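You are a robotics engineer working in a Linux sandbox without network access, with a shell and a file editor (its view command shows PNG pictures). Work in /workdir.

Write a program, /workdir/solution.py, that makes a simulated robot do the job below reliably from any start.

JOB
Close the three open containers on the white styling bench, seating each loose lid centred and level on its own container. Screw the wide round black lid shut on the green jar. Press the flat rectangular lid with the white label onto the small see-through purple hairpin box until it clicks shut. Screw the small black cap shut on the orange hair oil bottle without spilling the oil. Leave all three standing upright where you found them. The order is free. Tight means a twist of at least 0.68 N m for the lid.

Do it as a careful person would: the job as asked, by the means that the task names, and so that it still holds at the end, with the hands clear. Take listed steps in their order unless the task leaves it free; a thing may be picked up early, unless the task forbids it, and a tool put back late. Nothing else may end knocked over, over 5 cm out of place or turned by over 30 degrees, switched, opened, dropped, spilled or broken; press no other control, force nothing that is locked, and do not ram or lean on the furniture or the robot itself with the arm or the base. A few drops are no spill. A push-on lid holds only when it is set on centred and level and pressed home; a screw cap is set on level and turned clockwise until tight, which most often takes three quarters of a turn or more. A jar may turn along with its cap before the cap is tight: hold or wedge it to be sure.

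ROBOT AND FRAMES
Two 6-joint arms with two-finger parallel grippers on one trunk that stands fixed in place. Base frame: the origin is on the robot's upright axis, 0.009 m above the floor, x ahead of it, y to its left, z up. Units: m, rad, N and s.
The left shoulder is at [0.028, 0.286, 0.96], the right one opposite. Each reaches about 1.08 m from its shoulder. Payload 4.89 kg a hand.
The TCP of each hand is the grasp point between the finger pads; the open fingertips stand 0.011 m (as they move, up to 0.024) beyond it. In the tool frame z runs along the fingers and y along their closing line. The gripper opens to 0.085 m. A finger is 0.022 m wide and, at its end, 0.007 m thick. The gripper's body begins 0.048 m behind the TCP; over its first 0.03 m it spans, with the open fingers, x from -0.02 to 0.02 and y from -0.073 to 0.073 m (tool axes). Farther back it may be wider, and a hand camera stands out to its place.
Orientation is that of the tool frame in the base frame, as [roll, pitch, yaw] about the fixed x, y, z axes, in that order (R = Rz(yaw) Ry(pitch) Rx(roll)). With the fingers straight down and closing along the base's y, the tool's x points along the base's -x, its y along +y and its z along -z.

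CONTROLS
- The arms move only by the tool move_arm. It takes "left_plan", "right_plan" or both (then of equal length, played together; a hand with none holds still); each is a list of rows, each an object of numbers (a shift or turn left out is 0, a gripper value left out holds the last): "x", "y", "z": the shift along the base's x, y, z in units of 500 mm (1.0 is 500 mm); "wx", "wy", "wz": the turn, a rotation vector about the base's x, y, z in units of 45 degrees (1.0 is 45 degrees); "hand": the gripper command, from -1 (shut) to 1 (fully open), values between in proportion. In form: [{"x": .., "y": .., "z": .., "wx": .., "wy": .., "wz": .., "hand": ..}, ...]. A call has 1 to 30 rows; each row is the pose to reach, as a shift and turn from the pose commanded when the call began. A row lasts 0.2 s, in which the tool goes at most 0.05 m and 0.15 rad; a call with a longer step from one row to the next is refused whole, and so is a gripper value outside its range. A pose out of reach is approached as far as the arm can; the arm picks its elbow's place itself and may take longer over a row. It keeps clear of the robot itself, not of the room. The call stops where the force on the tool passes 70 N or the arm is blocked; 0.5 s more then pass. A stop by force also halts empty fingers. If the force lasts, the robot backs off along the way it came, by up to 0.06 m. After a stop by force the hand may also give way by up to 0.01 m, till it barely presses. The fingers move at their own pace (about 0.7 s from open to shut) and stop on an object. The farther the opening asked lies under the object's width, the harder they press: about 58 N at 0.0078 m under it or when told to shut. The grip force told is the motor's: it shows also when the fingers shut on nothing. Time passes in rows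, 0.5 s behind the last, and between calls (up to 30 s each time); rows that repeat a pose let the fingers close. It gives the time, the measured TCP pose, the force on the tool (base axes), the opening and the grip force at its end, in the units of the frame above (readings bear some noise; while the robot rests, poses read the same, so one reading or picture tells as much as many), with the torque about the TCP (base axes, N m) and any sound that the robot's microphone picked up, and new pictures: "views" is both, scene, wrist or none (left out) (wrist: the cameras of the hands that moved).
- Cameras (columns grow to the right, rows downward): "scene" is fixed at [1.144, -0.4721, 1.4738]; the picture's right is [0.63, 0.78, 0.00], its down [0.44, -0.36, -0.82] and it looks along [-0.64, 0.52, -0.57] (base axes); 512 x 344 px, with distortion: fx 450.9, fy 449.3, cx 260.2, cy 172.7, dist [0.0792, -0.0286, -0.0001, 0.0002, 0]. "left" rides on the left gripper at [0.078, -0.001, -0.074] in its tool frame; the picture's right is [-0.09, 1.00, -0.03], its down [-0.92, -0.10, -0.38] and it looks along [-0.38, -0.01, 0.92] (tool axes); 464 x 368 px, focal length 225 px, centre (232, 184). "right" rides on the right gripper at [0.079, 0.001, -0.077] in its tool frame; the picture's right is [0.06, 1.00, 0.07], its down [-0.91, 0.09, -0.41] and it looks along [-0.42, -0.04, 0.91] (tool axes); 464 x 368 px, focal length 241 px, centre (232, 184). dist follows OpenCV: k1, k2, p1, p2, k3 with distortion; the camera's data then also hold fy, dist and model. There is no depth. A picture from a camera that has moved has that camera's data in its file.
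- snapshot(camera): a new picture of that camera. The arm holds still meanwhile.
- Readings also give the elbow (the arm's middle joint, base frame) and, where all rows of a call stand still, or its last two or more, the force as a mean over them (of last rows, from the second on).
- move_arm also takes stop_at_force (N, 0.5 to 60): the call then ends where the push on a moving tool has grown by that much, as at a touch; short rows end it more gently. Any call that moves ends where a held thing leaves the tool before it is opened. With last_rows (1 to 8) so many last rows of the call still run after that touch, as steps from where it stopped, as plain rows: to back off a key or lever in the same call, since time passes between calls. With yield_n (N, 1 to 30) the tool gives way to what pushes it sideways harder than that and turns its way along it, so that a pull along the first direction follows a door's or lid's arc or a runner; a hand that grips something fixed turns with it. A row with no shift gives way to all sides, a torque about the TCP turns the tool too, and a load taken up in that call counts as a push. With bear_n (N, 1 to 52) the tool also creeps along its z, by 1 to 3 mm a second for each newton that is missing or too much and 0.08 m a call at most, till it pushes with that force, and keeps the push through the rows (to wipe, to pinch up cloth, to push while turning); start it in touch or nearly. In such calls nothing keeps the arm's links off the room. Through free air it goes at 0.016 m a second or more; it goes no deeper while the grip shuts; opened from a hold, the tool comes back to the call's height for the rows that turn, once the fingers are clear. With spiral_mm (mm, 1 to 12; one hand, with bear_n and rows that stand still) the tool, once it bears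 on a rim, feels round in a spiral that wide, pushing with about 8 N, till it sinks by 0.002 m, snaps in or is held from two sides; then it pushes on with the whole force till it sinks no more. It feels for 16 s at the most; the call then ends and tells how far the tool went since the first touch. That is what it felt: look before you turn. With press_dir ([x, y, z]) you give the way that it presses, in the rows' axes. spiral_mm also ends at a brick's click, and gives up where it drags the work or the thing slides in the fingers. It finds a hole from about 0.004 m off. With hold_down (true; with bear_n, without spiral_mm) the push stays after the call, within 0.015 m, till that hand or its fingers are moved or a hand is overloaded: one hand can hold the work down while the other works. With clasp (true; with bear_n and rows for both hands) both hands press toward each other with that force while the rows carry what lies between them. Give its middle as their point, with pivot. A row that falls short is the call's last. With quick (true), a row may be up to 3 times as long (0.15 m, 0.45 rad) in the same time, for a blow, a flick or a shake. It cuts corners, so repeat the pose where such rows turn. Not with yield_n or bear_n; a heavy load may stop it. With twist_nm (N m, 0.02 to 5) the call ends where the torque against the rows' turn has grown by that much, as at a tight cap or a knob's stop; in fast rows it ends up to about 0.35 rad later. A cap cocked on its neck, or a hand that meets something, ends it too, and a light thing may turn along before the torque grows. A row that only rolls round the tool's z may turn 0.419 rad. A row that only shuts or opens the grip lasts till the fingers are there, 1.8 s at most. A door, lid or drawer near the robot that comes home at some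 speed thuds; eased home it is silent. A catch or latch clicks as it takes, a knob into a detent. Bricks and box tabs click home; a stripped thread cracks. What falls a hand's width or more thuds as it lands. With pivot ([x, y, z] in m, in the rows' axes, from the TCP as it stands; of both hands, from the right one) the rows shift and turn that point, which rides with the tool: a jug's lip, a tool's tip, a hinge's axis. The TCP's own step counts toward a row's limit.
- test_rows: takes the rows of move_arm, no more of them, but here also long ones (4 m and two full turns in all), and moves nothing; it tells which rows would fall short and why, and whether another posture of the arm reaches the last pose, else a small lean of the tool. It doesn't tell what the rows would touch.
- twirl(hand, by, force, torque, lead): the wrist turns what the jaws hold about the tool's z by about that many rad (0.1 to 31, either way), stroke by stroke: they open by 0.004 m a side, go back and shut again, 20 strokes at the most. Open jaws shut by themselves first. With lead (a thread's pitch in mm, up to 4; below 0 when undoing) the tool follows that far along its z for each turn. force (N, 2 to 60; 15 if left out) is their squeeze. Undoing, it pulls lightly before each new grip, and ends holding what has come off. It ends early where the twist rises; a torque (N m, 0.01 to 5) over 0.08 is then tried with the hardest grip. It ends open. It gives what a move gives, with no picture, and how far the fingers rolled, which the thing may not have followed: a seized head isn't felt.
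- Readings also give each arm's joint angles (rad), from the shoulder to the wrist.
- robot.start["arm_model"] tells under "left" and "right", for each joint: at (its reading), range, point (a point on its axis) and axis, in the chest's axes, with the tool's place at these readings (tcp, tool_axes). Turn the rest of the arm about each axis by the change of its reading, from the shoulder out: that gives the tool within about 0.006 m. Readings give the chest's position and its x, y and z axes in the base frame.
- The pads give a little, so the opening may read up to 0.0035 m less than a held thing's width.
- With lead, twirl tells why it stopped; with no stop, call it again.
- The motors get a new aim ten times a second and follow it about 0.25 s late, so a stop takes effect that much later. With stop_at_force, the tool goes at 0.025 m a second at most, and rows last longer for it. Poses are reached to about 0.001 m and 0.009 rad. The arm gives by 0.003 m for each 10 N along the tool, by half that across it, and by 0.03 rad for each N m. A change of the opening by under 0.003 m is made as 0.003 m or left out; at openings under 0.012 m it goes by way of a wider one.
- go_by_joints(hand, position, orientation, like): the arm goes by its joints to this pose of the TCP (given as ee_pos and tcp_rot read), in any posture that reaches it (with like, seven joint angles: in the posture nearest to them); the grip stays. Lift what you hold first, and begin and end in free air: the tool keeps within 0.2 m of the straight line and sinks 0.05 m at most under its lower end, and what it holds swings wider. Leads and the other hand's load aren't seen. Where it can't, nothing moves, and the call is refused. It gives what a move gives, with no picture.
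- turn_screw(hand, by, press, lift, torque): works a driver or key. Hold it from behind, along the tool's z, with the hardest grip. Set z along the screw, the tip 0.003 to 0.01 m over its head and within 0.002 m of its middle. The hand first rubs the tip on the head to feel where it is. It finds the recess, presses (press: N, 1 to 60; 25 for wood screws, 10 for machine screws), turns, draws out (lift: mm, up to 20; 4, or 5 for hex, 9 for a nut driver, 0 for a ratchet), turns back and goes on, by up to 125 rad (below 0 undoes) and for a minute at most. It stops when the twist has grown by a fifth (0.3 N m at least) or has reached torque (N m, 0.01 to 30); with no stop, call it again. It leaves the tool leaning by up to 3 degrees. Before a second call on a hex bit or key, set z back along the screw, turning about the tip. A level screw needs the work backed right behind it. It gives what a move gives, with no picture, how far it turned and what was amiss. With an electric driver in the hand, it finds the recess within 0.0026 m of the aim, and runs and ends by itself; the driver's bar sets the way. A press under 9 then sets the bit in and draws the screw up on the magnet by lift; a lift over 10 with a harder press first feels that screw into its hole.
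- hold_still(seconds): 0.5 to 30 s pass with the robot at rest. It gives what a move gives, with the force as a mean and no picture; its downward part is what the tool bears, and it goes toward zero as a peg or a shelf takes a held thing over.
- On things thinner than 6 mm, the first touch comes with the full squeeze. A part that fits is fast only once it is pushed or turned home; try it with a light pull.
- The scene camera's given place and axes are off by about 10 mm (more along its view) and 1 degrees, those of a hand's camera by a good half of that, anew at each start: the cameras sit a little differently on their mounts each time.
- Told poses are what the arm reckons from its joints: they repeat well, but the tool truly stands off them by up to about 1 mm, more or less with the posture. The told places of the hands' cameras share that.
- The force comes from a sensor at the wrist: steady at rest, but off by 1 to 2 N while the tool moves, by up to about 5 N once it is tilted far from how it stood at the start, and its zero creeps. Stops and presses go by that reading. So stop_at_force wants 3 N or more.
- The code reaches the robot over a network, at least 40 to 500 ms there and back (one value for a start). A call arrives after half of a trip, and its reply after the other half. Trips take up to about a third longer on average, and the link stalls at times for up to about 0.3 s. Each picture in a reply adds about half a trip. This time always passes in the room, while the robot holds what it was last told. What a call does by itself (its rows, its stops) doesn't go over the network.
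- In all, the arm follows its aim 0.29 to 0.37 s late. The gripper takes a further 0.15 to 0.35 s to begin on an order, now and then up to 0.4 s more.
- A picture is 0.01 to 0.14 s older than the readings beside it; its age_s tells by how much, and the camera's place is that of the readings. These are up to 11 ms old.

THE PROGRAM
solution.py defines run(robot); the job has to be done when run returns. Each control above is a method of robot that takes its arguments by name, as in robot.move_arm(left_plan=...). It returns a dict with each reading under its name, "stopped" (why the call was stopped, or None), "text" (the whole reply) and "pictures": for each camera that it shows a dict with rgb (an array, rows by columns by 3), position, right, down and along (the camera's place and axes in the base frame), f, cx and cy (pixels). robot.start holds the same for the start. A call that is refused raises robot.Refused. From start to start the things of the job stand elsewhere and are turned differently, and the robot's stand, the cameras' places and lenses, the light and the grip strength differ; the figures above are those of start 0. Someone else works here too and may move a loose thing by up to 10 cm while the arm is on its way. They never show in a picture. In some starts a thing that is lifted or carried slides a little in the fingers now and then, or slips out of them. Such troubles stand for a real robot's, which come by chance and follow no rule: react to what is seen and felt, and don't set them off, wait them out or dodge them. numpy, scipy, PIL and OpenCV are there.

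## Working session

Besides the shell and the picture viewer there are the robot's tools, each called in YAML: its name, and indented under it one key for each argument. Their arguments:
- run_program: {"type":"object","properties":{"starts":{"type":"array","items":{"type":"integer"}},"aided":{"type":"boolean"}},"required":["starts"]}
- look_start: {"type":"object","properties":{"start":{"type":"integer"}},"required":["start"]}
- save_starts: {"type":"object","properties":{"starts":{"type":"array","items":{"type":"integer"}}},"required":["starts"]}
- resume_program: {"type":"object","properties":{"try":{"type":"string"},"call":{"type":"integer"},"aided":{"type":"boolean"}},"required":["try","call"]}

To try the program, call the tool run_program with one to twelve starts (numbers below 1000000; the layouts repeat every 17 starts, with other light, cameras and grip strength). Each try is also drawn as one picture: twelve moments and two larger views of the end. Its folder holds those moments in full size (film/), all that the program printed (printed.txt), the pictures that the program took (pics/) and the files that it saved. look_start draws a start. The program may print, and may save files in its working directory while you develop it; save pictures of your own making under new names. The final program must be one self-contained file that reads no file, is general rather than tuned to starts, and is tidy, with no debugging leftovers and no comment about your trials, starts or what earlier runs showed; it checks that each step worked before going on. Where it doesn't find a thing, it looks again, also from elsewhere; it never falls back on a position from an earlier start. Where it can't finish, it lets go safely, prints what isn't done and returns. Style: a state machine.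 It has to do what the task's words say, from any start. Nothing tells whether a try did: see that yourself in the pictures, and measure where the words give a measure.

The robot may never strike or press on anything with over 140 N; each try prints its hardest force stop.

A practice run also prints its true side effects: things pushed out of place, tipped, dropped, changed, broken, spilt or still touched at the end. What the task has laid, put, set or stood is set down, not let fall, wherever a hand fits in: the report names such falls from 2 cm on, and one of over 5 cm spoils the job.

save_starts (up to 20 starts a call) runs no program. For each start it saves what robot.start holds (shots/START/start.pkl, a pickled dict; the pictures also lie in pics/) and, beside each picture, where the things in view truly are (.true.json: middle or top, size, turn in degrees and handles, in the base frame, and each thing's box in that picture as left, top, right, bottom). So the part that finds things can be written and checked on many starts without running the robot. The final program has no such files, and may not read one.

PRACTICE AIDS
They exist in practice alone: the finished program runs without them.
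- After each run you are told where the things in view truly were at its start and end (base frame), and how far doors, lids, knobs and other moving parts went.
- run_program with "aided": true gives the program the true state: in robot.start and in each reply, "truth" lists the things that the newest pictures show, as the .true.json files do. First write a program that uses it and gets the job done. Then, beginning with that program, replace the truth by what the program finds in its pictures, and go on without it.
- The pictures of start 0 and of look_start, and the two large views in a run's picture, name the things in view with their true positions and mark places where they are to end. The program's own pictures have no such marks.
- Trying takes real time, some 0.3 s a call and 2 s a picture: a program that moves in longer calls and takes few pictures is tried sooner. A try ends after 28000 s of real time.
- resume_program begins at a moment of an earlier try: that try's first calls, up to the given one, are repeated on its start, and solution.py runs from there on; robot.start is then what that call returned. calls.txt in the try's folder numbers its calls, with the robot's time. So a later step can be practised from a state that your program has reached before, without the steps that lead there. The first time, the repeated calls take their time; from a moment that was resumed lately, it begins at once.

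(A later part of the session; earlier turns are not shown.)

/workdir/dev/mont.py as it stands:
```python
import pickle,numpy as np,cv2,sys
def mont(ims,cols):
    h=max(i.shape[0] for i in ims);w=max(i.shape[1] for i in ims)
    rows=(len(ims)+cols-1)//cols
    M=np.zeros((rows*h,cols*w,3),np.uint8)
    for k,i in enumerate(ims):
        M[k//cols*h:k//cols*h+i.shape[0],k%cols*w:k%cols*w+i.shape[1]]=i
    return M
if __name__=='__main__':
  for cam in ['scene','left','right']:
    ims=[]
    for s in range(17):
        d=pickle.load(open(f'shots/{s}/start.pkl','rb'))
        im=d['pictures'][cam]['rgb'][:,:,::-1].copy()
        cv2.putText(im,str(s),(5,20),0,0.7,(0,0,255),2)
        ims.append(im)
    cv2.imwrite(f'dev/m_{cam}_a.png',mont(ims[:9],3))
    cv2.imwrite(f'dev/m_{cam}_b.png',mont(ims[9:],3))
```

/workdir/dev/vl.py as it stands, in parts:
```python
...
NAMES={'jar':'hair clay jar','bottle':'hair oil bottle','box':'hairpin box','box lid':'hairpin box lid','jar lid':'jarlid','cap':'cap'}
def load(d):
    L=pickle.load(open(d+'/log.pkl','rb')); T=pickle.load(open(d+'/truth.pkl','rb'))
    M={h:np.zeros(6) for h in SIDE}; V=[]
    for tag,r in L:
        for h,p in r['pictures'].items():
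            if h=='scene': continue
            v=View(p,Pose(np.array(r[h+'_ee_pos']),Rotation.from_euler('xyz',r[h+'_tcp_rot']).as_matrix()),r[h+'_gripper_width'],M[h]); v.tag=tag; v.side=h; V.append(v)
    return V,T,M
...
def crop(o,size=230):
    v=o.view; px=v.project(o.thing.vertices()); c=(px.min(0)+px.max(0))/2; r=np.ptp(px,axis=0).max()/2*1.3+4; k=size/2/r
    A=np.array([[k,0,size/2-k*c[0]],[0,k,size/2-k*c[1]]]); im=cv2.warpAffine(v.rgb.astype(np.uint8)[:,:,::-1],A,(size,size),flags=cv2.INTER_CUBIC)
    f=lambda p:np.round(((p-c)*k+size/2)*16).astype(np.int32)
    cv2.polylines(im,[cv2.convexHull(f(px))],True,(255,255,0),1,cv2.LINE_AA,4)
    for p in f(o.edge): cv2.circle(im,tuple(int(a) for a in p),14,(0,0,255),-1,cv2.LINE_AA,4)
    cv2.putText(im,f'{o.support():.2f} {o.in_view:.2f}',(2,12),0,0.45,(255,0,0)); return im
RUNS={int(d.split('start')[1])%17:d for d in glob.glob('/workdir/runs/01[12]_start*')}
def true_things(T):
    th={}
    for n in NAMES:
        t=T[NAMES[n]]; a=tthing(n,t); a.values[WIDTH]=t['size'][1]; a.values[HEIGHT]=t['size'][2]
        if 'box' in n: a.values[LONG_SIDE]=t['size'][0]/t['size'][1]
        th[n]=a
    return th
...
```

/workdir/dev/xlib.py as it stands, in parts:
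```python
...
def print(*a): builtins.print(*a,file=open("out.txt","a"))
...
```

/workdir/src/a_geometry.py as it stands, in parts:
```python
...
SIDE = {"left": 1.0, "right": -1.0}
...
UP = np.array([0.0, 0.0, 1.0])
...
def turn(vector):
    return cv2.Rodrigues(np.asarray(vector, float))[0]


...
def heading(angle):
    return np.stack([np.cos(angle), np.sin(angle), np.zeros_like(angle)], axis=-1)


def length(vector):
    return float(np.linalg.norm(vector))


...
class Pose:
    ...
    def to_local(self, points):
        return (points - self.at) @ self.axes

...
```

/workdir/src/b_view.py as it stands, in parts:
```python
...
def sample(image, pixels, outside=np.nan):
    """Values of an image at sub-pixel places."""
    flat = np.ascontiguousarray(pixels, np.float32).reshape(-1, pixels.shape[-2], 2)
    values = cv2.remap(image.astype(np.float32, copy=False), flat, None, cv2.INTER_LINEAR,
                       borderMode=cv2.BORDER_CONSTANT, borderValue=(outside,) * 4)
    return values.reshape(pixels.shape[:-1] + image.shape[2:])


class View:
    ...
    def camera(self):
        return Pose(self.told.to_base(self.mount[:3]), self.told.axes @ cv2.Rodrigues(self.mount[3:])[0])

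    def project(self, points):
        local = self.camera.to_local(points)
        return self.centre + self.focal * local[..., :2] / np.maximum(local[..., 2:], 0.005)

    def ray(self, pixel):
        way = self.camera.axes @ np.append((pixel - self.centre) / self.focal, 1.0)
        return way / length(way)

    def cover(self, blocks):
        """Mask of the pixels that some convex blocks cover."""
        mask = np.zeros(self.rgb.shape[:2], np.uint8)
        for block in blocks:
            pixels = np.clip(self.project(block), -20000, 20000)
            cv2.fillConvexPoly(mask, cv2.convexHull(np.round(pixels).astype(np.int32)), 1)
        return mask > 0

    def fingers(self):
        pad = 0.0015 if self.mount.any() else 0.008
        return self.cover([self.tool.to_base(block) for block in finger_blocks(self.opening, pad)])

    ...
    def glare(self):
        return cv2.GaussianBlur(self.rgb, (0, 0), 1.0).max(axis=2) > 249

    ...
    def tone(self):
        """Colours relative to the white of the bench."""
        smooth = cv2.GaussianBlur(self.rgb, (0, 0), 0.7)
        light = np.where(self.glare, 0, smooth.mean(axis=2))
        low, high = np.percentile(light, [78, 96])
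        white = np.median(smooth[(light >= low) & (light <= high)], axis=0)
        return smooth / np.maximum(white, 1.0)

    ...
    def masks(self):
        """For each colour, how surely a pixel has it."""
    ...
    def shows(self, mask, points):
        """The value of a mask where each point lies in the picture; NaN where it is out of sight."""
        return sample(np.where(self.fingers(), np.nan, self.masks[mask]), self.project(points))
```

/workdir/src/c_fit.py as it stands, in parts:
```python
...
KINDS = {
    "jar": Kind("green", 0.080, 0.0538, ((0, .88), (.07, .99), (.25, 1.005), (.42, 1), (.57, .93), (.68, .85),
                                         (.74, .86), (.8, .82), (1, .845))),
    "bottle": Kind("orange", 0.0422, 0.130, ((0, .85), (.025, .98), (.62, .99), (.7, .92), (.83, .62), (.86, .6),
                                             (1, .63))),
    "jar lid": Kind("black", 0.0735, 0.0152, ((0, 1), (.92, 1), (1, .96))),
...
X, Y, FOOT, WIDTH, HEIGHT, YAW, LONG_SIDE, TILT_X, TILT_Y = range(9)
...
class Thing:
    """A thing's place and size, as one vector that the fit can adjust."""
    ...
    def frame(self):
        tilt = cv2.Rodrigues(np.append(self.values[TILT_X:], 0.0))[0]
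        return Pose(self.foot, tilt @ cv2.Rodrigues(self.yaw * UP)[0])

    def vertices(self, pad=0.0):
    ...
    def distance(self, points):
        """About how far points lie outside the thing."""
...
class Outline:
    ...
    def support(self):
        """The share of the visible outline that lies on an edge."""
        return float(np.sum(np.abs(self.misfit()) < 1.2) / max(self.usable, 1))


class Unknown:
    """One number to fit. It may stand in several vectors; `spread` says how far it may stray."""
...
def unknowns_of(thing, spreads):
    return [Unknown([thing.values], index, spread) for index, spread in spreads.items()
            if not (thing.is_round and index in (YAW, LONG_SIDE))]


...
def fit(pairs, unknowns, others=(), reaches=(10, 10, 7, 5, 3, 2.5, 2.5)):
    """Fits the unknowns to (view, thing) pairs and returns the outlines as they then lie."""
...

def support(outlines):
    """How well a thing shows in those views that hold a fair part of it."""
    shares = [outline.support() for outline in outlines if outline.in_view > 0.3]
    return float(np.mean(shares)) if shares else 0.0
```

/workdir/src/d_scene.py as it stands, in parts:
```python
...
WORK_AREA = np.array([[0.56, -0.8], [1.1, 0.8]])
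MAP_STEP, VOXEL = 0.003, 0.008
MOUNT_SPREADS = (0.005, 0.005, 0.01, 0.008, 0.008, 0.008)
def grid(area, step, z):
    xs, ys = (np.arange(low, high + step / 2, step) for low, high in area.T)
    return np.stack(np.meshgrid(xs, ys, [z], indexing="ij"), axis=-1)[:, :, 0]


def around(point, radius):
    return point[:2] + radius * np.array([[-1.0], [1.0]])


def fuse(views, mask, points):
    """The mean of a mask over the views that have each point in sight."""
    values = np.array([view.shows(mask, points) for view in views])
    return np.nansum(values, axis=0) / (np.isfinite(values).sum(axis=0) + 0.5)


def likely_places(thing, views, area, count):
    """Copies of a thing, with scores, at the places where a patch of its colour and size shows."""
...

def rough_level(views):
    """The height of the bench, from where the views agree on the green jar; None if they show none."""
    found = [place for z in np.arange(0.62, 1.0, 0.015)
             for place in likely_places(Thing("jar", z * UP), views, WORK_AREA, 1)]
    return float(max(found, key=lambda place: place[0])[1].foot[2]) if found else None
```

run_program:
  starts: [35,36,37,38,39,43,45,47,50]
  aided: true

```text
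start 35: the program ran to its end; ended at 67 s after 24 calls; force stops 0; side effects: none; picture: runs/013_start35/film.png
truly, at the start (base frame, m): hair clay jar middle [0.87, -0.141, 0.824], turned 46.0 degrees; hairpin box middle [0.889, -0.484, 0.818], turned -84.0 degrees; hair oil bottle middle [0.757, 0.154, 0.861], turned -103.0 degrees; lid middle [0.733, 0.244, 0.808], turned -104.0 degrees; lid middle [0.721, -0.017, 0.805], turned -90.0 degrees; hairpin box lid middle [0.733, -0.129, 0.801], turned -135.0 degrees
truly, at the end (base frame, m): hair clay jar middle [0.87, -0.141, 0.824], turned 46.0 degrees; hairpin box middle [0.889, -0.484, 0.818], turned -84.0 degrees; hair oil bottle middle [0.757, 0.154, 0.861], turned -103.0 degrees; brush pot middle [0.718, -0.517, 0.871], turned 78.0 degrees; lid middle [0.733, 0.244, 0.808], turned -104.0 degrees
truly, parts that move: teal straightener arm turns from -6 (shut) to 0 (open) degrees: -6 at the start, -6 to -6 on the way, -6 at the end; teal straightener switch turns from -10 (shut) to 10 (open) degrees: -10 at the start, -10 to -10 on the way, -10 at the end; brush drawer slides from 0 (shut) to 407 (open) mm: 0 at the start, 0 to 0 on the way, 0 at the end; curling tong lever turns from 0 (shut) to 22 (open) degrees: -0 at the start, -0 to -0 on the way, -0 at the end; teal clip jaw turns from 0 (shut) to 32 (open) degrees: -0 at the start, -0 to -0 on the way, -0 at the end; purple clip jaw turns from 0 (shut) to 32 (open) degrees: -0 at the start, -0 to -0 on the way, -0 at the end; orange clip jaw turns from 0 (shut) to 32 (open) degrees: -0 at the start, -0 to -0 on the way, -0 at the end

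start 36: the program ran to its end; ended at 64 s after 24 calls; force stops 0; side effects: none; picture: runs/013_start36/film.png
truly, at the start (base frame, m): hair clay jar middle [0.886, 0.112, 0.848], turned -63.0 degrees; hairpin box middle [0.857, -0.145, 0.842], turned 93.0 degrees; hair oil bottle middle [0.809, 0.225, 0.887], turned 119.0 degrees; lid middle [0.78, 0.333, 0.831], turned -71.0 degrees; hairpin box lid middle [0.785, -0.026, 0.825], turned -135.0 degrees; hairpin middle [0.846, -0.146, 0.826], turned 96.0 degrees; brush pot middle [0.824, -0.381, 0.892], turned -49.0 degrees; hairpin middle [0.857, -0.145, 0.826], turned 92.0 degrees
truly, at the end (base frame, m): hair clay jar middle [0.886, 0.112, 0.848], turned -63.0 degrees; hairpin box middle [0.857, -0.145, 0.842], turned 93.0 degrees; hair oil bottle middle [0.809, 0.225, 0.887], turned 119.0 degrees; brush pot middle [0.824, -0.381, 0.892], turned -49.0 degrees; lid middle [0.78, 0.333, 0.831], turned -71.0 degrees
truly, parts that move: teal straightener arm turns from -6 (shut) to 0 (open) degrees: -6 at the start, -6 to -6 on the way, -6 at the end; curling tong lever turns from 0 (shut) to 22 (open) degrees: -0 at the start, -0 to -0 on the way, -0 at the end; brush drawer slides from 0 (shut) to 361 (open) mm: 0 at the start, 0 to 0 on the way, 0 at the end; teal clip jaw turns from 0 (shut) to 32 (open) degrees: -0 at the start, -0 to -0 on the way, -0 at the end; purple clip jaw turns from 0 (shut) to 32 (open) degrees: -0 at the start, -0 to -0 on the way, -0 at the end; orange clip jaw turns from 0 (shut) to 32 (open) degrees: -0 at the start, -0 to -0 on the way, -0 at the end

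start 37: the program ran to its end; ended at 65 s after 24 calls; force stops 0; side effects: none; picture: runs/013_start37/film.png
truly, at the start (base frame, m): hair clay jar middle [0.872, -0.263, 0.816], turned -86.0 degrees; hairpin box middle [0.892, -0.437, 0.81], turned 106.0 degrees; hair oil bottle middle [0.907, -0.093, 0.853], turned 2.0 degrees; lid middle [0.774, 0.037, 0.8], turned -128.0 degrees; hairpin box lid middle [0.753, -0.299, 0.793], turned -125.0 degrees; brush pot middle [0.875, 0.085, 0.861], turned -167.0 degrees; hairpin middle [0.892, -0.437, 0.795], turned 105.0 degrees
truly, at the end (base frame, m): hair clay jar middle [0.872, -0.263, 0.816], turned -86.0 degrees; hairpin box middle [0.892, -0.437, 0.81], turned 106.0 degrees; hair oil bottle middle [0.907, -0.093, 0.853], turned 2.0 degrees; hairpin box lid middle [0.753, -0.299, 0.793], turned -125.0 degrees; hairpin middle [0.892, -0.437, 0.795], turned 105.0 degrees; hairpin middle [0.902, -0.434, 0.795], turned 101.0 degrees
truly, parts that move: teal straightener switch turns from -10 (shut) to 10 (open) degrees: -10 at the start, -10 to -10 on the way, -10 at the end; teal straightener arm turns from -6 (shut) to 0 (open) degrees: -6 at the start, -6 to -6 on the way, -6 at the end; curling tong switch turns from -10 (shut) to 10 (open) degrees: -10 at the start, -10 to -10 on the way, -10 at the end; curling tong lever turns from 0 (shut) to 22 (open) degrees: -0 at the start, -0 to -0 on the way, -0 at the end; purple clip jaw turns from 0 (shut) to 32 (open) degrees: -0 at the start, -0 to -0 on the way, -0 at the end; orange clip jaw turns from 0 (shut) to 32 (open) degrees: -0 at the start, -0 to -0 on the way, -0 at the end; teal clip jaw turns from 0 (shut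) to 32 (open) degrees: -0 at the start, -0 to -0 on the way, -0 at the end

start 38: the program ran to its end; ended at 78 s after 24 calls; force stops 0; side effects: none; picture: runs/013_start38/film.png
truly, at the start (base frame, m): hair clay jar middle [0.877, -0.011, 0.945], turned -177.0 degrees; hairpin box middle [0.85, -0.232, 0.937], turned 162.0 degrees; hair oil bottle middle [0.757, -0.062, 0.987], turned -86.0 degrees
truly, at the end (base frame, m): hair clay jar middle [0.877, -0.011, 0.945], turned -177.0 degrees; hairpin box middle [0.85, -0.232, 0.937], turned 162.0 degrees; hair oil bottle middle [0.757, -0.062, 0.987], turned -86.0 degrees; brush pot middle [0.81, -0.412, 0.992], turned 34.0 degrees; lid middle [0.826, 0.282, 0.926], turned -33.0 degrees; hairpin box lid middle [0.742, -0.175, 0.918], turned -101.0 degrees
truly, parts that move: purple clip jaw turns from 0 (shut) to 32 (open) degrees: -0 at the start, -0 to -0 on the way, -0 at the end; teal clip jaw turns from 0 (shut) to 32 (open) degrees: -0 at the start, -0 to -0 on the way, -0 at the end; teal straightener arm turns from -6 (shut) to 0 (open) degrees: -6 at the start, -6 to -6 on the way, -6 at the end; teal straightener switch turns from -10 (shut) to 10 (open) degrees: -10 at the start, -10 to -10 on the way, -10 at the end; curling tong lever turns from 0 (shut) to 22 (open) degrees: -0 at the start, -0 to -0 on the way, -0 at the end; orange clip jaw turns from 0 (shut) to 32 (open) degrees: -0 at the start, -0 to -0 on the way, -0 at the end

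start 39: the program ran to its end; ended at 67 s after 24 calls; force stops 0; side effects: none; picture: runs/013_start39/film.png
truly, at the start (base frame, m): hair clay jar middle [0.863, -0.138, 0.716], turned 94.0 degrees; hairpin box middle [0.846, -0.332, 0.71], turned 139.0 degrees; hair oil bottle middle [0.833, 0.007, 0.748], turned 1.0 degrees; lid middle [0.75, 0.124, 0.702], turned -69.0 degrees; brush pot middle [0.856, 0.16, 0.751], turned 112.0 degrees; hairpin box lid middle [0.751, -0.21, 0.696], turned -58.0 degrees; lid middle [0.77, -0.08, 0.699], turned -57.0 degrees; paddle brush middle [0.985, 0.147, 0.708], turned -84.0 degrees; hairpin middle [0.846, -0.332, 0.697], turned 138.0 degrees; hairpin middle [0.853, -0.324, 0.697], turned 134.0 degrees
truly, at the end (base frame, m): hair clay jar middle [0.863, -0.138, 0.716], turned 94.0 degrees; hairpin box middle [0.846, -0.332, 0.71], turned 139.0 degrees; hair oil bottle middle [0.833, 0.007, 0.748], turned 1.0 degrees; hairpin box lid middle [0.751, -0.21, 0.696], turned -58.0 degrees; hairpin middle [0.846, -0.332, 0.697], turned 138.0 degrees; hairpin middle [0.853, -0.324, 0.697], turned 134.0 degrees
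truly, parts that move: teal straightener switch turns from -10 (shut) to 10 (open) degrees: -10 at the start, -10 to -10 on the way, -10 at the end; teal straightener arm turns from -6 (shut) to 0 (open) degrees: -6 at the start, -6 to -6 on the way, -6 at the end; curling tong switch turns from -10 (shut) to 10 (open) degrees: -10 at the start, -10 to -10 on the way, -10 at the end; curling tong lever turns from 0 (shut) to 22 (open) degrees: -0 at the start, -0 to -0 on the way, -0 at the end; brush drawer slides from 0 (shut) to 354 (open) mm: 0 at the start, 0 to 0 on the way, 0 at the end; red dryer heat switch turns from -10 (shut) to 10 (open) degrees: -10 at the start, -10 to -10 on the way, -10 at the end; teal clip jaw turns from 0 (shut) to 32 (open) degrees: -0 at the start, -0 to -0 on the way, -0 at the end; purple clip jaw turns from 0 (shut) to 32 (open) degrees: -0 at the start, -0 to -0 on the way, -0 at the end

start 43: the program ran to its end; ended at 71 s after 24 calls; force stops 0; side effects: none; picture: runs/013_start43/film.png
truly, at the start (base frame, m): hair clay jar middle [0.861, -0.145, 0.921], turned 162.0 degrees; hairpin box middle [0.667, -0.325, 0.914], turned -43.0 degrees; hair oil bottle middle [0.878, 0.306, 0.963], turned -19.0 degrees; lid middle [0.688, 0.194, 0.903], turned -96.0 degrees
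truly, at the end (base frame, m): hair clay jar middle [0.861, -0.145, 0.921], turned 162.0 degrees; hairpin box middle [0.667, -0.325, 0.914], turned -43.0 degrees; hair oil bottle middle [0.878, 0.306, 0.963], turned -19.0 degrees; hairpin middle [0.66, -0.333, 0.898], turned -48.0 degrees; hairpin middle [0.668, -0.325, 0.898], turned -44.0 degrees; hairpin middle [0.676, -0.316, 0.898], turned -40.0 degrees; hairpin box lid middle [0.699, -0.222, 0.896], turned -109.0 degrees; lid middle [0.688, 0.194, 0.903], turned -96.0 degrees; purple clip jaw middle [0.901, -0.33, 0.908], turned to -0.0 degrees (shut 0.0, open 32.0)
truly, parts that move: purple clip jaw turns from 0 (shut) to 32 (open) degrees: -0 at the start, -0 to -0 on the way, -0 at the end; teal clip jaw turns from 0 (shut) to 32 (open) degrees: -0 at the start, -0 to -0 on the way, -0 at the end; teal straightener arm turns from -6 (shut) to 0 (open) degrees: -6 at the start, -6 to -6 on the way, -6 at the end; teal straightener switch turns from -10 (shut) to 10 (open) degrees: -10 at the start, -10 to -10 on the way, -10 at the end; curling tong lever turns from 0 (shut) to 22 (open) degrees: -0 at the start, -0 to -0 on the way, -0 at the end; brush drawer slides from 0 (shut) to 405 (open) mm: 0 at the start, 0 to 0 on the way, 0 at the end; orange clip jaw turns from 0 (shut) to 32 (open) degrees: -0 at the start, -0 to -0 on the way, -0 at the end

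start 45: the program ran to its end; ended at 69 s after 24 calls; force stops 0; side effects: none; picture: runs/013_start45/film.png
truly, at the start (base frame, m): hair clay jar middle [0.891, -0.06, 0.813], turned -149.0 degrees; hairpin box middle [0.859, -0.252, 0.807], turned 79.0 degrees; hair oil bottle middle [0.904, 0.05, 0.85], turned -96.0 degrees; hairpin box lid middle [0.749, -0.242, 0.791], turned -124.0 degrees; brush pot middle [0.758, 0.041, 0.859], turned 64.0 degrees; lid middle [0.761, -0.095, 0.795], turned -87.0 degrees; lid middle [0.762, 0.165, 0.797], turned -78.0 degrees; hairpin middle [0.847, -0.249, 0.792], turned 82.0 degrees; hairpin middle [0.858, -0.252, 0.792], turned 78.0 degrees; hairpin middle [0.87, -0.254, 0.792], turned 74.0 degrees
truly, at the end (base frame, m): hair clay jar middle [0.891, -0.06, 0.813], turned -149.0 degrees; hairpin box middle [0.859, -0.252, 0.807], turned 79.0 degrees; hair oil bottle middle [0.904, 0.05, 0.85], turned -96.0 degrees; hairpin box lid middle [0.749, -0.242, 0.791], turned -124.0 degrees; lid middle [0.762, 0.165, 0.797], turned -78.0 degrees
truly, parts that move: teal straightener arm turns from -6 (shut) to 0 (open) degrees: -6 at the start, -6 to -6 on the way, -6 at the end; teal straightener switch turns from -10 (shut) to 10 (open) degrees: -10 at the start, -10 to -10 on the way, -10 at the end; brush drawer slides from 0 (shut) to 394 (open) mm: 0 at the start, 0 to 0 on the way, 0 at the end; curling tong lever turns from 0 (shut) to 22 (open) degrees: -0 at the start, -0 to -0 on the way, -0 at the end; curling tong switch turns from -10 (shut) to 10 (open) degrees: -10 at the start, -10 to -10 on the way, -10 at the end; purple clip jaw turns from 0 (shut) to 32 (open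) degrees: -0 at the start, -0 to -0 on the way, -0 at the end; orange clip jaw turns from 0 (shut) to 32 (open) degrees: -0 at the start, -0 to -0 on the way, -0 at the end; teal clip jaw turns from 0 (shut) to 32 (open) degrees: -0 at the start, -0 to -0 on the way, -0 at the end

start 47: the program ran to its end; ended at 64 s after 24 calls; force stops 0; side effects: none; picture: runs/013_start47/film.png
truly, at the start (base frame, m): hair clay jar middle [0.871, 0.121, 0.905], turned 106.0 degrees; hairpin box middle [0.857, -0.349, 0.898], turned 110.0 degrees; hair oil bottle middle [0.914, 0.246, 0.947], turned -102.0 degrees; hairpin box lid middle [0.83, -0.2, 0.88], turned -119.0 degrees; lid middle [0.814, 0.28, 0.887], turned -73.0 degrees; lid middle [0.831, 0.007, 0.884], turned -59.0 degrees
truly, at the end (base frame, m): hair clay jar middle [0.871, 0.121, 0.905], turned 106.0 degrees; hairpin box middle [0.857, -0.349, 0.898], turned 110.0 degrees; hair oil bottle middle [0.914, 0.246, 0.947], turned -102.0 degrees; lid middle [0.814, 0.28, 0.887], turned -73.0 degrees; hairpin middle [0.846, -0.353, 0.882], turned 113.0 degrees; brush pot middle [0.902, -0.55, 0.952], turned 149.0 degrees; hairpin middle [0.857, -0.349, 0.882], turned 109.0 degrees; hairpin middle [0.867, -0.345, 0.882], turned 105.0 degrees
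truly, parts that move: teal straightener arm turns from -6 (shut) to 0 (open) degrees: -6 at the start, -6 to -6 on the way, -6 at the end; teal straightener switch turns from -10 (shut) to 10 (open) degrees: -10 at the start, -10 to -10 on the way, -10 at the end; curling tong lever turns from 0 (shut) to 22 (open) degrees: -0 at the start, -0 to -0 on the way, -0 at the end; brush drawer slides from 0 (shut) to 393 (open) mm: 0 at the start, 0 to 0 on the way, 0 at the end; purple clip jaw turns from 0 (shut) to 32 (open) degrees: -0 at the start, -0 to -0 on the way, -0 at the end; orange clip jaw turns from 0 (shut) to 32 (open) degrees: -0 at the start, -0 to -0 on the way, -0 at the end; teal clip jaw turns from 0 (shut) to 32 (open) degrees: -0 at the start, -0 to -0 on the way, -0 at the end

start 50: the program ran to its end; ended at 65 s after 24 calls; force stops 0; side effects: none; picture: runs/013_start50/film.png
truly, at the start (base frame, m): hair clay jar middle [0.879, -0.153, 0.905], turned -117.0 degrees; hairpin box middle [0.842, -0.582, 0.898], turned -147.0 degrees; hair oil bottle middle [0.841, 0.239, 0.946], turned -164.0 degrees; brush pot middle [0.728, -0.431, 0.953], turned 143.0 degrees
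truly, at the end (base frame, m): hair clay jar middle [0.879, -0.153, 0.905], turned -117.0 degrees; hairpin box middle [0.842, -0.582, 0.898], turned -147.0 degrees; hair oil bottle middle [0.841, 0.239, 0.946], turned -164.0 degrees; brush pot middle [0.728, -0.431, 0.953], turned 143.0 degrees; hairpin box lid middle [0.773, -0.307, 0.88], turned -60.0 degrees; hairpin middle [0.836, -0.572, 0.881], turned -152.0 degrees; hairpin middle [0.842, -0.582, 0.881], turned -148.0 degrees; lid middle [0.74, -0.14, 0.884], turned -39.0 degrees
truly, parts that move: teal clip jaw turns from 0 (shut) to 32 (open) degrees: -0 at the start, -0 to -0 on the way, -0 at the end; teal straightener switch turns from -10 (shut) to 10 (open) degrees: -10 at the start, -10 to -10 on the way, -10 at the end; teal straightener arm turns from -6 (shut) to 0 (open) degrees: -6 at the start, -6 to -6 on the way, -6 at the end; curling tong lever turns from 0 (shut) to 22 (open) degrees: -0 at the start, -0 to -0 on the way, -0 at the end; curling tong switch turns from -10 (shut) to 10 (open) degrees: -10 at the start, -10 to -10 on the way, -10 at the end; purple clip jaw turns from 0 (shut) to 32 (open) degrees: -0 at the start, -0 to -0 on the way, -0 at the end; orange clip jaw turns from 0 (shut) to 32 (open) degrees: -0 at the start, -0 to -0 on the way, -0 at the end; roller drawer slides from 0 (shut) to 404 (open) mm: 0 at the start, 0 to 0 on the way, 0 at the end
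```

```bash
cd /workdir && python3 - <<'E'
s=open('src/d_scene.py').read()
a=s.index('def rough_level')
s=s[:a]+'''def rough_jar(views):
    """The jar, about where the views agree on something green; None if they do not."""
    levels = np.arange(0.62, 1.04, 0.008)
    space = np.array([grid(WORK_AREA, 0.008, z) for z in levels])
    green = ndimage.gaussian_filter(fuse(views, "green", space) ** 2, 2.2)
    if green.max() < 0.02:
        return None
    return Thing("jar", space[np.unravel_index(green.argmax(), green.shape)] - 0.5 * KINDS["jar"].height * UP)


class Scene:
    """What is known of the bench, the six things of the job and everything else that stands there."""

    def __init__(self):
        self.mounts = {side: np.zeros(6) for side in SIDE}
        self.things = {}
        self.level = None
        self.edge = None
        self.edge_span = None
        self.voxels = self.seen = self.seen_bare = self.room = None

    def measure(self, thing, views, spreads, reaches=(10, 7, 5, 3, 2.5)):
        """Fits a thing to views, in place, and returns how well it then shows."""
        pairs = [(view, thing) for view in views if view.holds(thing.foot)]
        return support(fit(pairs, unknowns_of(thing, spreads), self.things.values(), reaches)) if pairs else 0.0

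    def find(self, model, views, area=WORK_AREA, sized=False):
        """A copy of the model where the views show it standing, or None."""
        spreads = {X: 0.01, Y: 0.01, YAW: 0.3}
        if not sized:
            spreads.update({WIDTH: 0.02 * model.width, HEIGHT: 0.02 * model.height, LONG_SIDE: 0.02})
        best, best_mark = None, 0.5
        for _, thing in likely_places(model, views, area, 5):
            mark = self.measure(thing, views, spreads)
            mark -= 2 * abs(np.log(thing.width / model.width)) + abs(np.log(abs(thing.height) / model.height)) / 2
            taken = any(other.distance(thing.foot) < 0.005
                        for other in self.things.values() if other.name != model.name)
            DBG.append(f"{mark:.2f}{'t' if taken else ''}")
            if mark > best_mark and not taken:
                best, best_mark = thing, mark
        return best

    def calibrate(self, views):
        """Fits the cameras' mounts, the bench's height and the round things to each other."""
        rounds = [thing for thing in self.things.values() if thing.is_round]
        unknowns = [Unknown([mount], index, spread) for mount in self.mounts.values()
                    for index, spread in enumerate(MOUNT_SPREADS)]
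        unknowns.append(Unknown([thing.values for thing in self.things.values()], FOOT, 0.02))
        for thing in rounds:
            unknowns += unknowns_of(thing, {X: 0.02, Y: 0.02, WIDTH: 0.08 * thing.width, HEIGHT: 0.1 * thing.height})
        pairs = [(view, thing) for view in views for thing in rounds if view.holds(thing.foot)]
        fit(pairs, unknowns, rounds, (12, 12, 10, 8, 6, 4, 3, 2.5, 2.5))
        self.level = float(rounds[0].foot[2])

    def map_out(self, views):
        """Finds the things in views of the whole bench and returns the names of those still missing."""
        if "jar" not in self.things:
            jar = rough_jar(views)
            if jar is None:
                return list(KINDS)
            self.things["jar"] = jar
            self.calibrate(views)
        jar = self.things["jar"]
        for name, kind in KINDS.items():
            if name not in self.things:
                model = Thing(name, self.level * UP)
                model.values[[WIDTH, HEIGHT]] *= [jar.width / jar.kind.width, jar.height / jar.kind.height]
                DBG.append('|'+name)
                thing = self.find(model, views)
                if thing:
                    self.things[name] = thing
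                    if thing.is_round:
                        self.calibrate(views)
        self.find_edge(views)
        self.voxels = np.stack([grid(WORK_AREA, VOXEL, self.level + z) for z in np.arange(0.006, 0.2, VOXEL)], 2)
        self.seen, self.seen_bare = np.zeros((2,) + self.voxels.shape[:3])
        self.carve(views)
        return [name for name in KINDS if name not in self.things]

    def find_edge(self, views):
        """The front edge, as a frame whose x points into the bench, and how far it runs to both sides."""
        feet = np.array([thing.foot for thing in self.things.values()])
        area = np.array([[0.45, -0.45], [0.9, 0.45]])
        plane = grid(area, MAP_STEP, self.level)
        light = np.array([view.shows("light", plane) for view in views])
        rises = np.clip(light[:, 2:] - light[:, :-2], -0.1, 0.1)
        rise = np.nansum(rises, axis=0) / (np.isfinite(rises).sum(axis=0) + 0.5)
        along = np.arange(-0.44, 0.44, 0.01)

        def contrast(x, yaw):
            line = np.array([x, 0.0]) + along[:, None] * heading(yaw + np.pi / 2)[:2]
            return sample(rise, ((line - area[0]) / MAP_STEP - [1, 0])[:, ::-1], 0.0)

        lines = [(x, yaw) for x, yaw in product(np.arange(0.5, 0.85, 0.002), np.arange(-0.3, 0.3, 0.006))
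                 if np.min((feet - [x, 0, 0]) @ heading(yaw)) > 0.005]
        x, yaw = max(lines, key=lambda line: contrast(*line).mean())
        self.edge = Pose(np.array([x, 0.0, self.level]), turn(yaw * UP))
        sharp = along[ndimage.uniform_filter1d(contrast(x, yaw), 5) > 0.4 * contrast(x, yaw).mean()]
        self.edge_span = sharp.min(), sharp.max()

    def carve(self, views):
        """Frees the space through which the views see bare bench; the rest counts as taken."""
        for view in views:
            bare = view.shows("bare", self.voxels)
            self.seen += np.isfinite(bare)
            self.seen_bare += bare > 0.5
        for thing in self.things.values():
            self.seen_bare[thing.distance(self.voxels) < 0.016] += 1000
        solid = (self.seen_bare < np.clip(0.2 * self.seen, 1, 2)) & (self.edge.to_local(self.voxels)[..., 0] > 0.01)
        solid[:, :, 2:] = np.logical_and.accumulate(solid[:, :, 2:], axis=2)
        solid = ndimage.binary_opening(solid, np.ones((2, 2, 1)))
        self.room = ndimage.distance_transform_edt(~solid, VOXEL) - VOXEL / 2

    def clearance(self, points, radii, but=()):
        """The least gap between some spheres and whatever stands on the bench; the spheres run along the last axis."""
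        cells = (points - self.voxels[0, 0, 0]) / VOXEL
        inside = np.clip(cells, 0, np.array(self.room.shape) - 1)
        gap = ndimage.map_coordinates(self.room, np.moveaxis(inside, -1, 0), order=1)
        gap += np.linalg.norm(cells - inside, axis=-1) * VOXEL
        for thing in self.things.values():
            if thing.name not in but:
                gap = np.minimum(gap, thing.distance(points))
        return np.min(gap - radii, axis=-1)


'''
open('src/d_scene.py','w').write(s)
s=open('src/b_view.py').read()
a=s.index('    def ray('); b=s.index('    def cover(')
s=s[:a]+'''    def holds(self, point):
        """Whether a point lies in the picture and near enough to be measured."""
        inside = np.abs(self.project(point) - self.centre) < self.centre
        return bool(inside.all()) and length(point - self.told.at) < 0.6

'''+s[b:]
s=s.replace("cv2.Rodrigues(self.mount[3:])[0]","turn(self.mount[3:])")
open('src/b_view.py','w').write(s)
s=open('src/c_fit.py').read()
a=s.index('def support(outlines)')
s=s[:a]+'''def support(outlines):
    """How well a thing shows in the better half of those views that hold a fair part of it."""
    shares = sorted(outline.support() for outline in outlines if outline.in_view > 0.3)
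    return float(np.mean(shares[(len(shares) - 1) // 2:])) if shares else 0.0


'''
s=s.replace('''        tilt = cv2.Rodrigues(np.append(self.values[TILT_X:], 0.0))[0]
        return Pose(self.foot, tilt @ cv2.Rodrigues(self.yaw * UP)[0])''','''        return Pose(self.foot, turn([*self.values[TILT_X:], 0.0]) @ turn(self.yaw * UP))''')
open('src/c_fit.py','w').write(s)
E
cat >> dev/vl.py <<'E'
DBG=[]
RUNS2={int(d.split('start')[1])%17:d for d in glob.glob('/workdir/runs/013_start*')}
E
cat > dev/v8.py <<'E'
from vl import *
ims=[]
for s in range(17):
    V,T,M=load(RUNS2.get(s,RUNS[s])); th=true_things(T); tz=th['jar'].foot[2]; t0=time.time()
    S=[v for v in V if v.tag in('high','survey')]
    a=rough_jar([v for v in V if v.tag in('high',)]) if s in RUNS2 else None
    sc=Scene(); sc.mounts=M; DBG.clear(); miss=sc.map_out(S)
    print(f'{s} rough {a and round((a.foot[2]-tz)*1e3)} lvl {(sc.level-tz)*1e3:.1f} {time.time()-t0:.0f}s',miss,*DBG)
    print('     ',' '.join(f"{n[:5]}:{length((t.foot-th[n].foot)[:2])*1e3:.1f},w{(t.width-th[n].width)*1e3:+.1f},t{(t.top-th[n].top)[2]*1e3:+.1f}" for n,t in sc.things.items()),f'edge {sc.edge.at[0]:.3f}',np.round(sc.edge_span,2))
    H=(sc.room<0).sum(2); im=cv2.applyColorMap((H*10).astype(np.uint8),cv2.COLORMAP_JET); im[H==0]=255; im[sc.edge.to_local(sc.voxels[:,:,0])[...,0]<0]=200
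    im=cv2.resize(im,None,fx=2.5,fy=2.5,interpolation=0)
    for n,t in T.items():
        if n in list(NAMES.values())+['brush pot']: cv2.circle(im,(round((t['centre'][1]+.804)/.0032),round((t['centre'][0]-.556)/.0032)),round(t['size'][0]/.0064),(0,0,0))
    ims.append(im); pickle.dump((sc.things,sc.level,sc.edge,sc.edge_span,sc.voxels[:1,:1,:1],sc.room.astype(np.float32),T),open(f'/tmp/scene{s}.pkl','wb'))
cv2.imwrite('dev/a.png',mont(ims,3))
E
python3 -W ignore dev/v8.py
```

```text
0 rough None lvl 0.7 4s [] |bottle 0.77 0.07 |jar lid 0.94 0.18 0.26 0.31 0.03 |cap 0.95 0.18 0.16 0.23t 0.32 |box lid 0.93 0.56 |box 0.05t 0.89
      jar:0.9,w+0.4,t-0.8 bottl:0.6,w-0.6,t-0.3 jar l:0.5,w-0.3,t+0.1 cap:0.8,w-0.6,t-1.2 box l:0.5,w+0.3,t-2.1 box:0.5,w-0.2,t-1.8 edge 0.632 [-0.44  0.43]
1 rough -37 lvl 1.7 4s ['bottle'] |bottle |jar lid 0.93 0.24 0.25 0.32 0.26 |cap 0.93 0.19 0.31 0.22 -0.00t |box lid 0.92 0.47 0.30 |box 0.84 0.03t
      jar:0.8,w+0.7,t+0.9 jar l:0.7,w+0.8,t-0.1 cap:0.7,w+0.1,t-0.1 box l:1.1,w+0.9,t-0.7 box:0.8,w+0.5,t-1.2 edge 0.662 [-0.44  0.43]
2 rough -36 lvl -3.3 4s [] |bottle 0.85 0.10 0.05 0.06 |jar lid 0.90 0.32 0.25 0.26 0.15 |cap 0.91 0.20 0.21 -0.00t 0.42 |box lid 0.90 0.37 0.37 0.25 0.16 |box 0.69 0.10t
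      jar:0.3,w+0.1,t-5.1 bottl:0.4,w-0.4,t-5.1 jar l:0.4,w-0.4,t-4.5 cap:0.4,w+0.3,t-4.9 box l:0.2,w+0.2,t-5.5 box:0.2,w-0.3,t-5.8 edge 0.708 [-0.44  0.43]
3 rough -29 lvl -0.3 4s ['bottle'] |bottle 0.19 0.11 |jar lid 0.94 0.21 0.24 0.28 0.34 |cap 0.94 0.21 0.23 0.40 0.20 |box lid 0.90 0.42 0.20 0.39 |box 0.82 0.07t
      jar:0.9,w-0.5,t-2.1 jar l:1.3,w+0.3,t-2.1 cap:0.9,w-0.1,t-1.8 box l:0.5,w+1.0,t-2.7 box:1.1,w+0.1,t-2.0 edge 0.704 [-0.44  0.43]
4 rough -10 lvl 1.8 4s ['bottle', 'box'] |bottle |jar lid 0.90 0.38 0.20 0.32 0.27 |cap 0.91 0.29 0.28 0.38 0.21 |box lid 0.86 0.50 0.16 0.30 0.29 |box 0.19t 0.26 0.29 0.23 0.31
      jar:0.4,w+0.4,t+1.1 jar l:0.1,w+0.3,t+0.4 cap:0.6,w+0.0,t+0.1 box l:0.5,w+0.2,t-0.7 edge 0.688 [-0.44  0.43]
5 rough -36 lvl 1.3 4s [] |bottle 0.79 |jar lid 0.90 0.26 0.25 0.20 0.26 |cap 0.92 0.29 0.19 0.36 0.25 |box lid 0.90 0.45 0.34 0.46 0.00 |box 0.81 0.19t 0.28
      jar:0.2,w+0.7,t-0.2 bottl:0.2,w-0.1,t+0.6 jar l:0.2,w+0.3,t+0.0 cap:0.8,w+0.3,t+0.3 box l:0.8,w+0.5,t-0.6 box:0.7,w+0.1,t-0.1 edge 0.690 [-0.44  0.43]
6 rough None lvl -1.0 4s [] |bottle 0.79 0.16 0.00 0.13 0.24 |jar lid 0.96 0.36 0.30 0.32 0.22 |cap 0.93 0.29 0.26 0.29 0.22 |box lid 0.60 0.90 0.26 0.42 0.35 |box 0.95 0.10t 0.44 0.20 0.31
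      jar:0.9,w-0.5,t-2.0 bottl:0.3,w-0.9,t-1.4 jar l:1.1,w+0.4,t-1.9 cap:1.6,w-0.4,t-2.0 box l:1.6,w+0.6,t-3.2 box:0.8,w-0.0,t-2.6 edge 0.672 [-0.44  0.43]
7 rough None lvl 1.0 4s [] |bottle 0.80 0.08 |jar lid 0.95 0.32 0.17 0.35 0.17 |cap 0.93 0.29 0.22 0.29 0.42 |box lid 0.92 0.21 0.53 0.26 0.31 |box 0.04t 0.93 0.29 0.23
      jar:0.6,w+0.3,t+0.2 bottl:0.7,w-0.4,t-0.4 jar l:0.2,w+0.0,t+0.1 cap:0.5,w-0.5,t-0.5 box l:0.4,w+1.0,t-0.6 box:0.4,w+0.2,t-1.7 edge 0.696 [-0.44  0.43]
8 rough None lvl 1.2 4s [] |bottle 0.20 0.07 0.79 0.09 |jar lid 0.94 0.29 0.31 0.29 0.16 |cap 0.89 0.23 0.25 0.16 0.36 |box lid 0.90 0.35 0.19 0.13 |box 0.82 0.13t 0.22
      jar:1.0,w-0.3,t+0.0 bottl:1.2,w-0.7,t-1.3 jar l:1.0,w+0.1,t-0.1 cap:1.5,w-0.9,t-0.9 box l:0.8,w+0.7,t-1.0 box:0.5,w+0.4,t-0.8 edge 0.686 [-0.44  0.43]
9 rough -27 lvl -0.1 5s [] |bottle 0.79 0.10 0.04 |jar lid 0.95 0.28 0.25 0.28 0.27 |cap 0.94 0.20 0.31 0.39 0.22 |box lid 0.89 0.56 0.14 0.02 0.27 |box 0.88 0.07t
      jar:0.2,w+0.1,t-0.4 bottl:0.6,w+0.1,t-1.0 jar l:0.4,w-0.1,t-1.0 cap:0.8,w-0.0,t-1.5 box l:0.7,w+0.6,t-2.9 box:0.8,w+0.4,t-2.1 edge 0.632 [-0.44  0.43]
10 rough None lvl -0.6 4s [] |bottle 0.83 |jar lid 0.92 0.27 0.23 0.30 0.24 |cap 0.94 0.21 0.21 0.16 -0.00t |box lid 0.90 0.41 0.48 0.29 0.32 |box 0.07t 0.81 0.06 0.24 0.25
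      jar:0.9,w+0.3,t-2.9 bottl:0.4,w-0.1,t-1.7 jar l:0.6,w+0.4,t-2.3 cap:0.5,w+0.4,t-2.5 box l:0.2,w+0.3,t-2.9 box:0.7,w-0.6,t-2.2 edge 0.634 [-0.44  0.43]
11 rough -50 lvl 0.9 4s [] |bottle 0.79 |jar lid 0.88 0.29 0.28 0.44 0.32 |cap 0.87 0.31 0.43 0.23 0.44 |box lid 0.90 0.40 0.40 0.40 0.36 |box 0.72 0.21t
      jar:0.5,w+0.1,t-0.6 bottl:1.3,w-0.7,t-0.6 jar l:0.4,w-0.5,t-0.3 cap:0.9,w+0.1,t-1.9 box l:0.3,w+0.4,t-1.5 box:0.4,w-0.9,t-0.1 edge 0.690 [-0.44  0.43]
12 rough None lvl 0.1 4s ['box'] |bottle 0.75 0.10 0.01 |jar lid 0.93 0.35 0.29 0.30 0.31 |cap 0.93 0.22 0.36 0.00t 0.38 |box lid 0.93 0.55 0.34 0.47 0.32 |box 0.17t 0.44
      jar:1.0,w+0.9,t-1.0 bottl:1.0,w-0.3,t-0.8 jar l:1.3,w+0.8,t-0.6 cap:0.8,w+0.2,t-1.1 box l:1.0,w+0.9,t-1.6 edge 0.664 [-0.44  0.43]
13 rough -19 lvl -0.9 5s [] |bottle 0.84 0.02 0.11 0.06 |jar lid 0.94 0.44 0.21 0.42 0.34 |cap 0.95 0.38 0.18 0.17 0.30 |box lid 0.93 0.42 0.16 0.27 0.31 |box 0.11t 0.87 0.22
      jar:0.1,w+0.8,t-2.8 bottl:1.0,w+0.2,t-1.6 jar l:0.5,w-0.2,t-2.1 cap:0.4,w-0.2,t-2.2 box l:0.3,w+0.1,t-3.7 box:0.7,w-0.3,t-2.7 edge 0.726 [-0.44  0.43]
14 rough None lvl 0.5 4s ['box'] |bottle 0.12 0.79 |jar lid 0.94 0.23 0.27 0.20 0.12 |cap 0.94 0.00 0.18 0.26t 0.43 |box lid 0.93 0.49 0.17 0.45 0.27 |box 0.04t 0.34 0.45
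      jar:0.9,w+0.3,t-1.1 bottl:1.3,w+0.0,t-0.3 jar l:0.8,w+0.0,t-0.2 cap:1.1,w+0.3,t-1.3 box l:0.5,w+0.3,t-2.1 edge 0.700 [-0.44  0.43]
15 rough None lvl 0.3 4s [] |bottle 0.83 0.15 0.24 0.04 0.08 |jar lid 0.40 0.46 0.95 0.25 0.42 |cap 0.96 0.34 0.31 0.30 0.37 |box lid 0.41 0.93 0.57 |box 0.88 0.03t
      jar:0.4,w+0.3,t-1.5 bottl:0.3,w+0.1,t-1.4 jar l:0.6,w+0.2,t-0.7 cap:0.2,w+0.2,t-1.4 box l:0.6,w+1.0,t-2.0 box:0.5,w+0.1,t-1.8 edge 0.734 [-0.44  0.43]
16 rough -19 lvl 1.1 4s ['bottle'] |bottle 0.07 |jar lid 0.94 0.31 0.33 0.24 0.29 |cap 0.93 0.20 0.32 0.54 0.31t |box lid 0.88 0.27 0.30 0.21 0.47 |box 0.23t 0.83
      jar:1.2,w-0.3,t+0.0 jar l:0.7,w-0.2,t+0.4 cap:0.6,w-0.7,t-0.4 box l:1.0,w+0.8,t-1.7 box:0.6,w-0.1,t-0.6 edge 0.688 [-0.44  0.43]
```

View /workdir/dev/a.png

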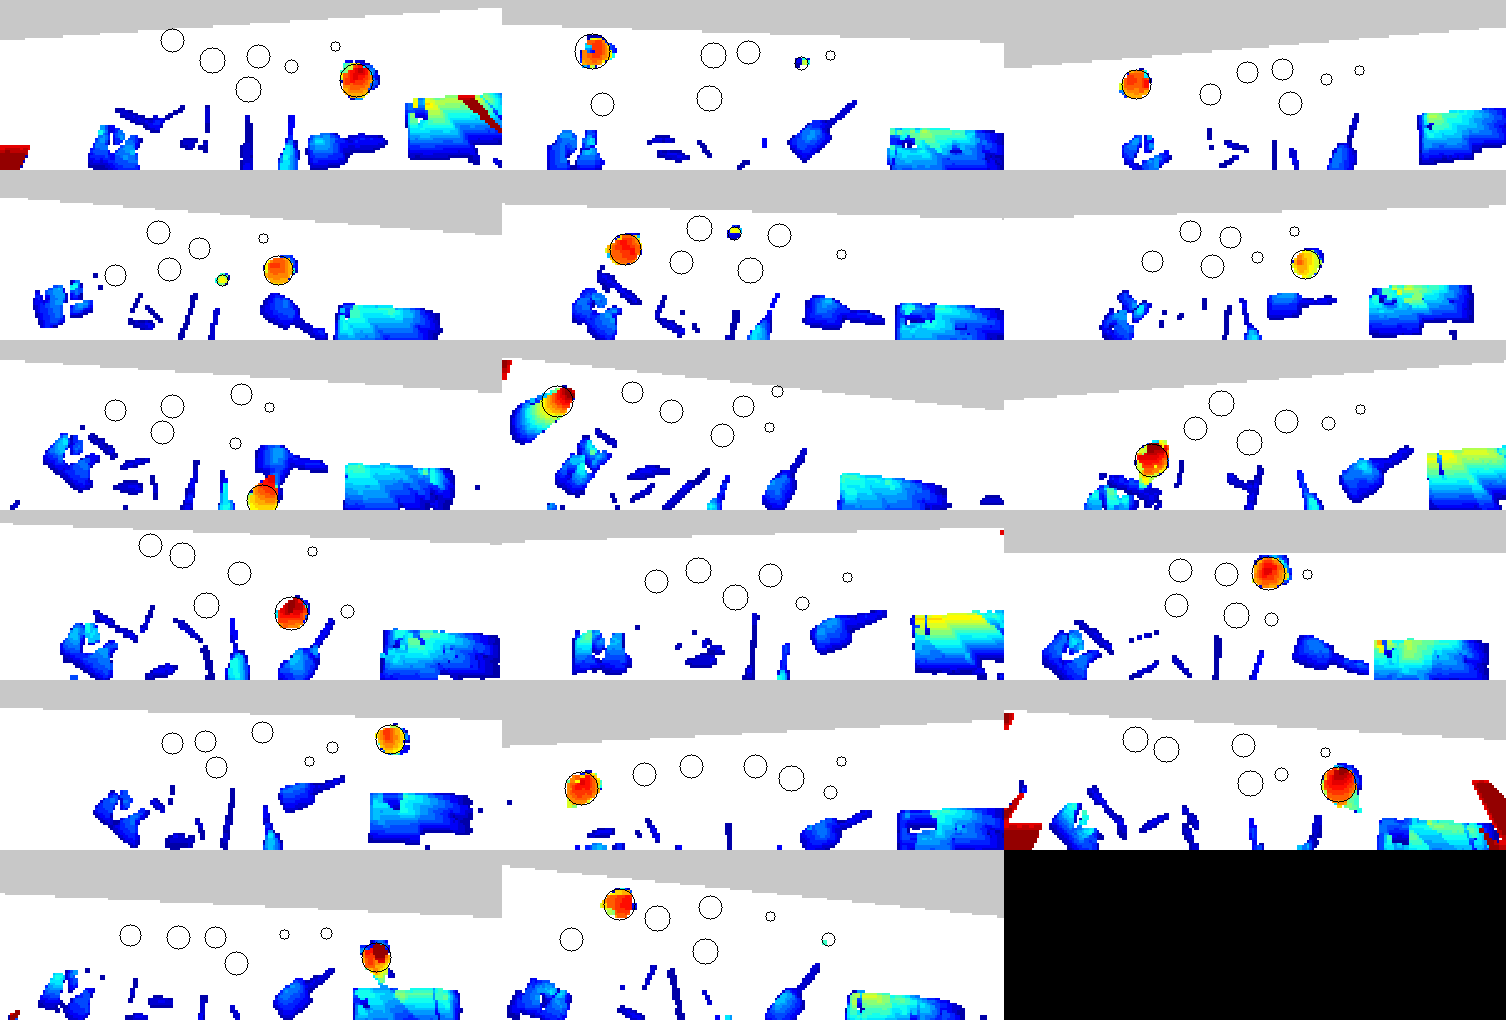

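```bash
cd /workdir && cat > dev/v9.py <<'E'
from vl import *
ims=[]
for s in (1,4,12,14,16):
    V,T,M=load(RUNS2.get(s,RUNS[s])); th=true_things(T); S=[v for v in V if v.tag in('high','survey')]
    sc=Scene(); sc.mounts=M; sc.map_out(S)
    for n,m,hs in (('bottle','orange',(.2,.6)),('box','purple',(.2,.6,.95)),('box','light',(.2,))):
        for h in hs:
            f=fuse(S,m,grid(around(th[n].foot,.07),.001,th[n].foot[2]+h*th[n].height)); ims.append(cv2.applyColorMap((f*255).astype(np.uint8),cv2.COLORMAP_JET))
    for side in SIDE:
        o=max(fit([(v,th['bottle']) for v in S if v.side==side],[],(),()),key=lambda o:o.usable); ims.append(crop(o,141))
        v=o.view; m=v.cover([th['bottle'].vertices()])&~v.fingers(); t=v.tone[m]; print(s,side,np.percentile(t/(t.mean(1,keepdims=True)+.06),[25,50,75],axis=0).round(2).tolist(),np.median(t.mean(1)).round(2),v.masks['orange'][m].mean().round(2),v.glare.mean().round(2))
cv2.imwrite('dev/a.png',mont(ims,8))
E
python3 -W ignore dev/v9.py
```

```text
1 left [[1.01, 0.74, 0.49], [1.14, 0.86, 0.56], [1.24, 0.9, 0.67]] 0.46 0.15 0.01
1 right [[1.14, 0.85, 0.41], [1.25, 0.88, 0.47], [1.31, 0.89, 0.58]] 0.42 0.49 0.11
4 left [[1.08, 0.86, 0.46], [1.15, 0.88, 0.57], [1.24, 0.91, 0.7]] 0.42 0.22 0.0
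4 right [[1.08, 0.85, 0.46], [1.15, 0.87, 0.56], [1.23, 0.89, 0.69]] 0.38 0.19 0.02
12 left [[1.19, 0.86, 0.34], [1.3, 0.88, 0.37], [1.35, 0.91, 0.48]] 0.37 0.69 0.0
12 right [[1.17, 0.86, 0.3], [1.28, 0.89, 0.33], [1.34, 0.91, 0.47]] 0.33 0.69 0.0
14 left [[1.08, 0.84, 0.33], [1.2, 0.87, 0.44], [1.28, 0.89, 0.63]] 0.32 0.45 0.0
14 right [[1.1, 0.88, 0.36], [1.2, 0.9, 0.44], [1.26, 0.92, 0.58]] 0.36 0.39 0.02
16 left [[1.07, 0.87, 0.48], [1.2, 0.88, 0.52], [1.25, 0.9, 0.68]] 0.44 0.09 0.0
16 right [[1.11, 0.87, 0.36], [1.23, 0.9, 0.42], [1.3, 0.92, 0.59]] 0.38 0.5 0.0
```

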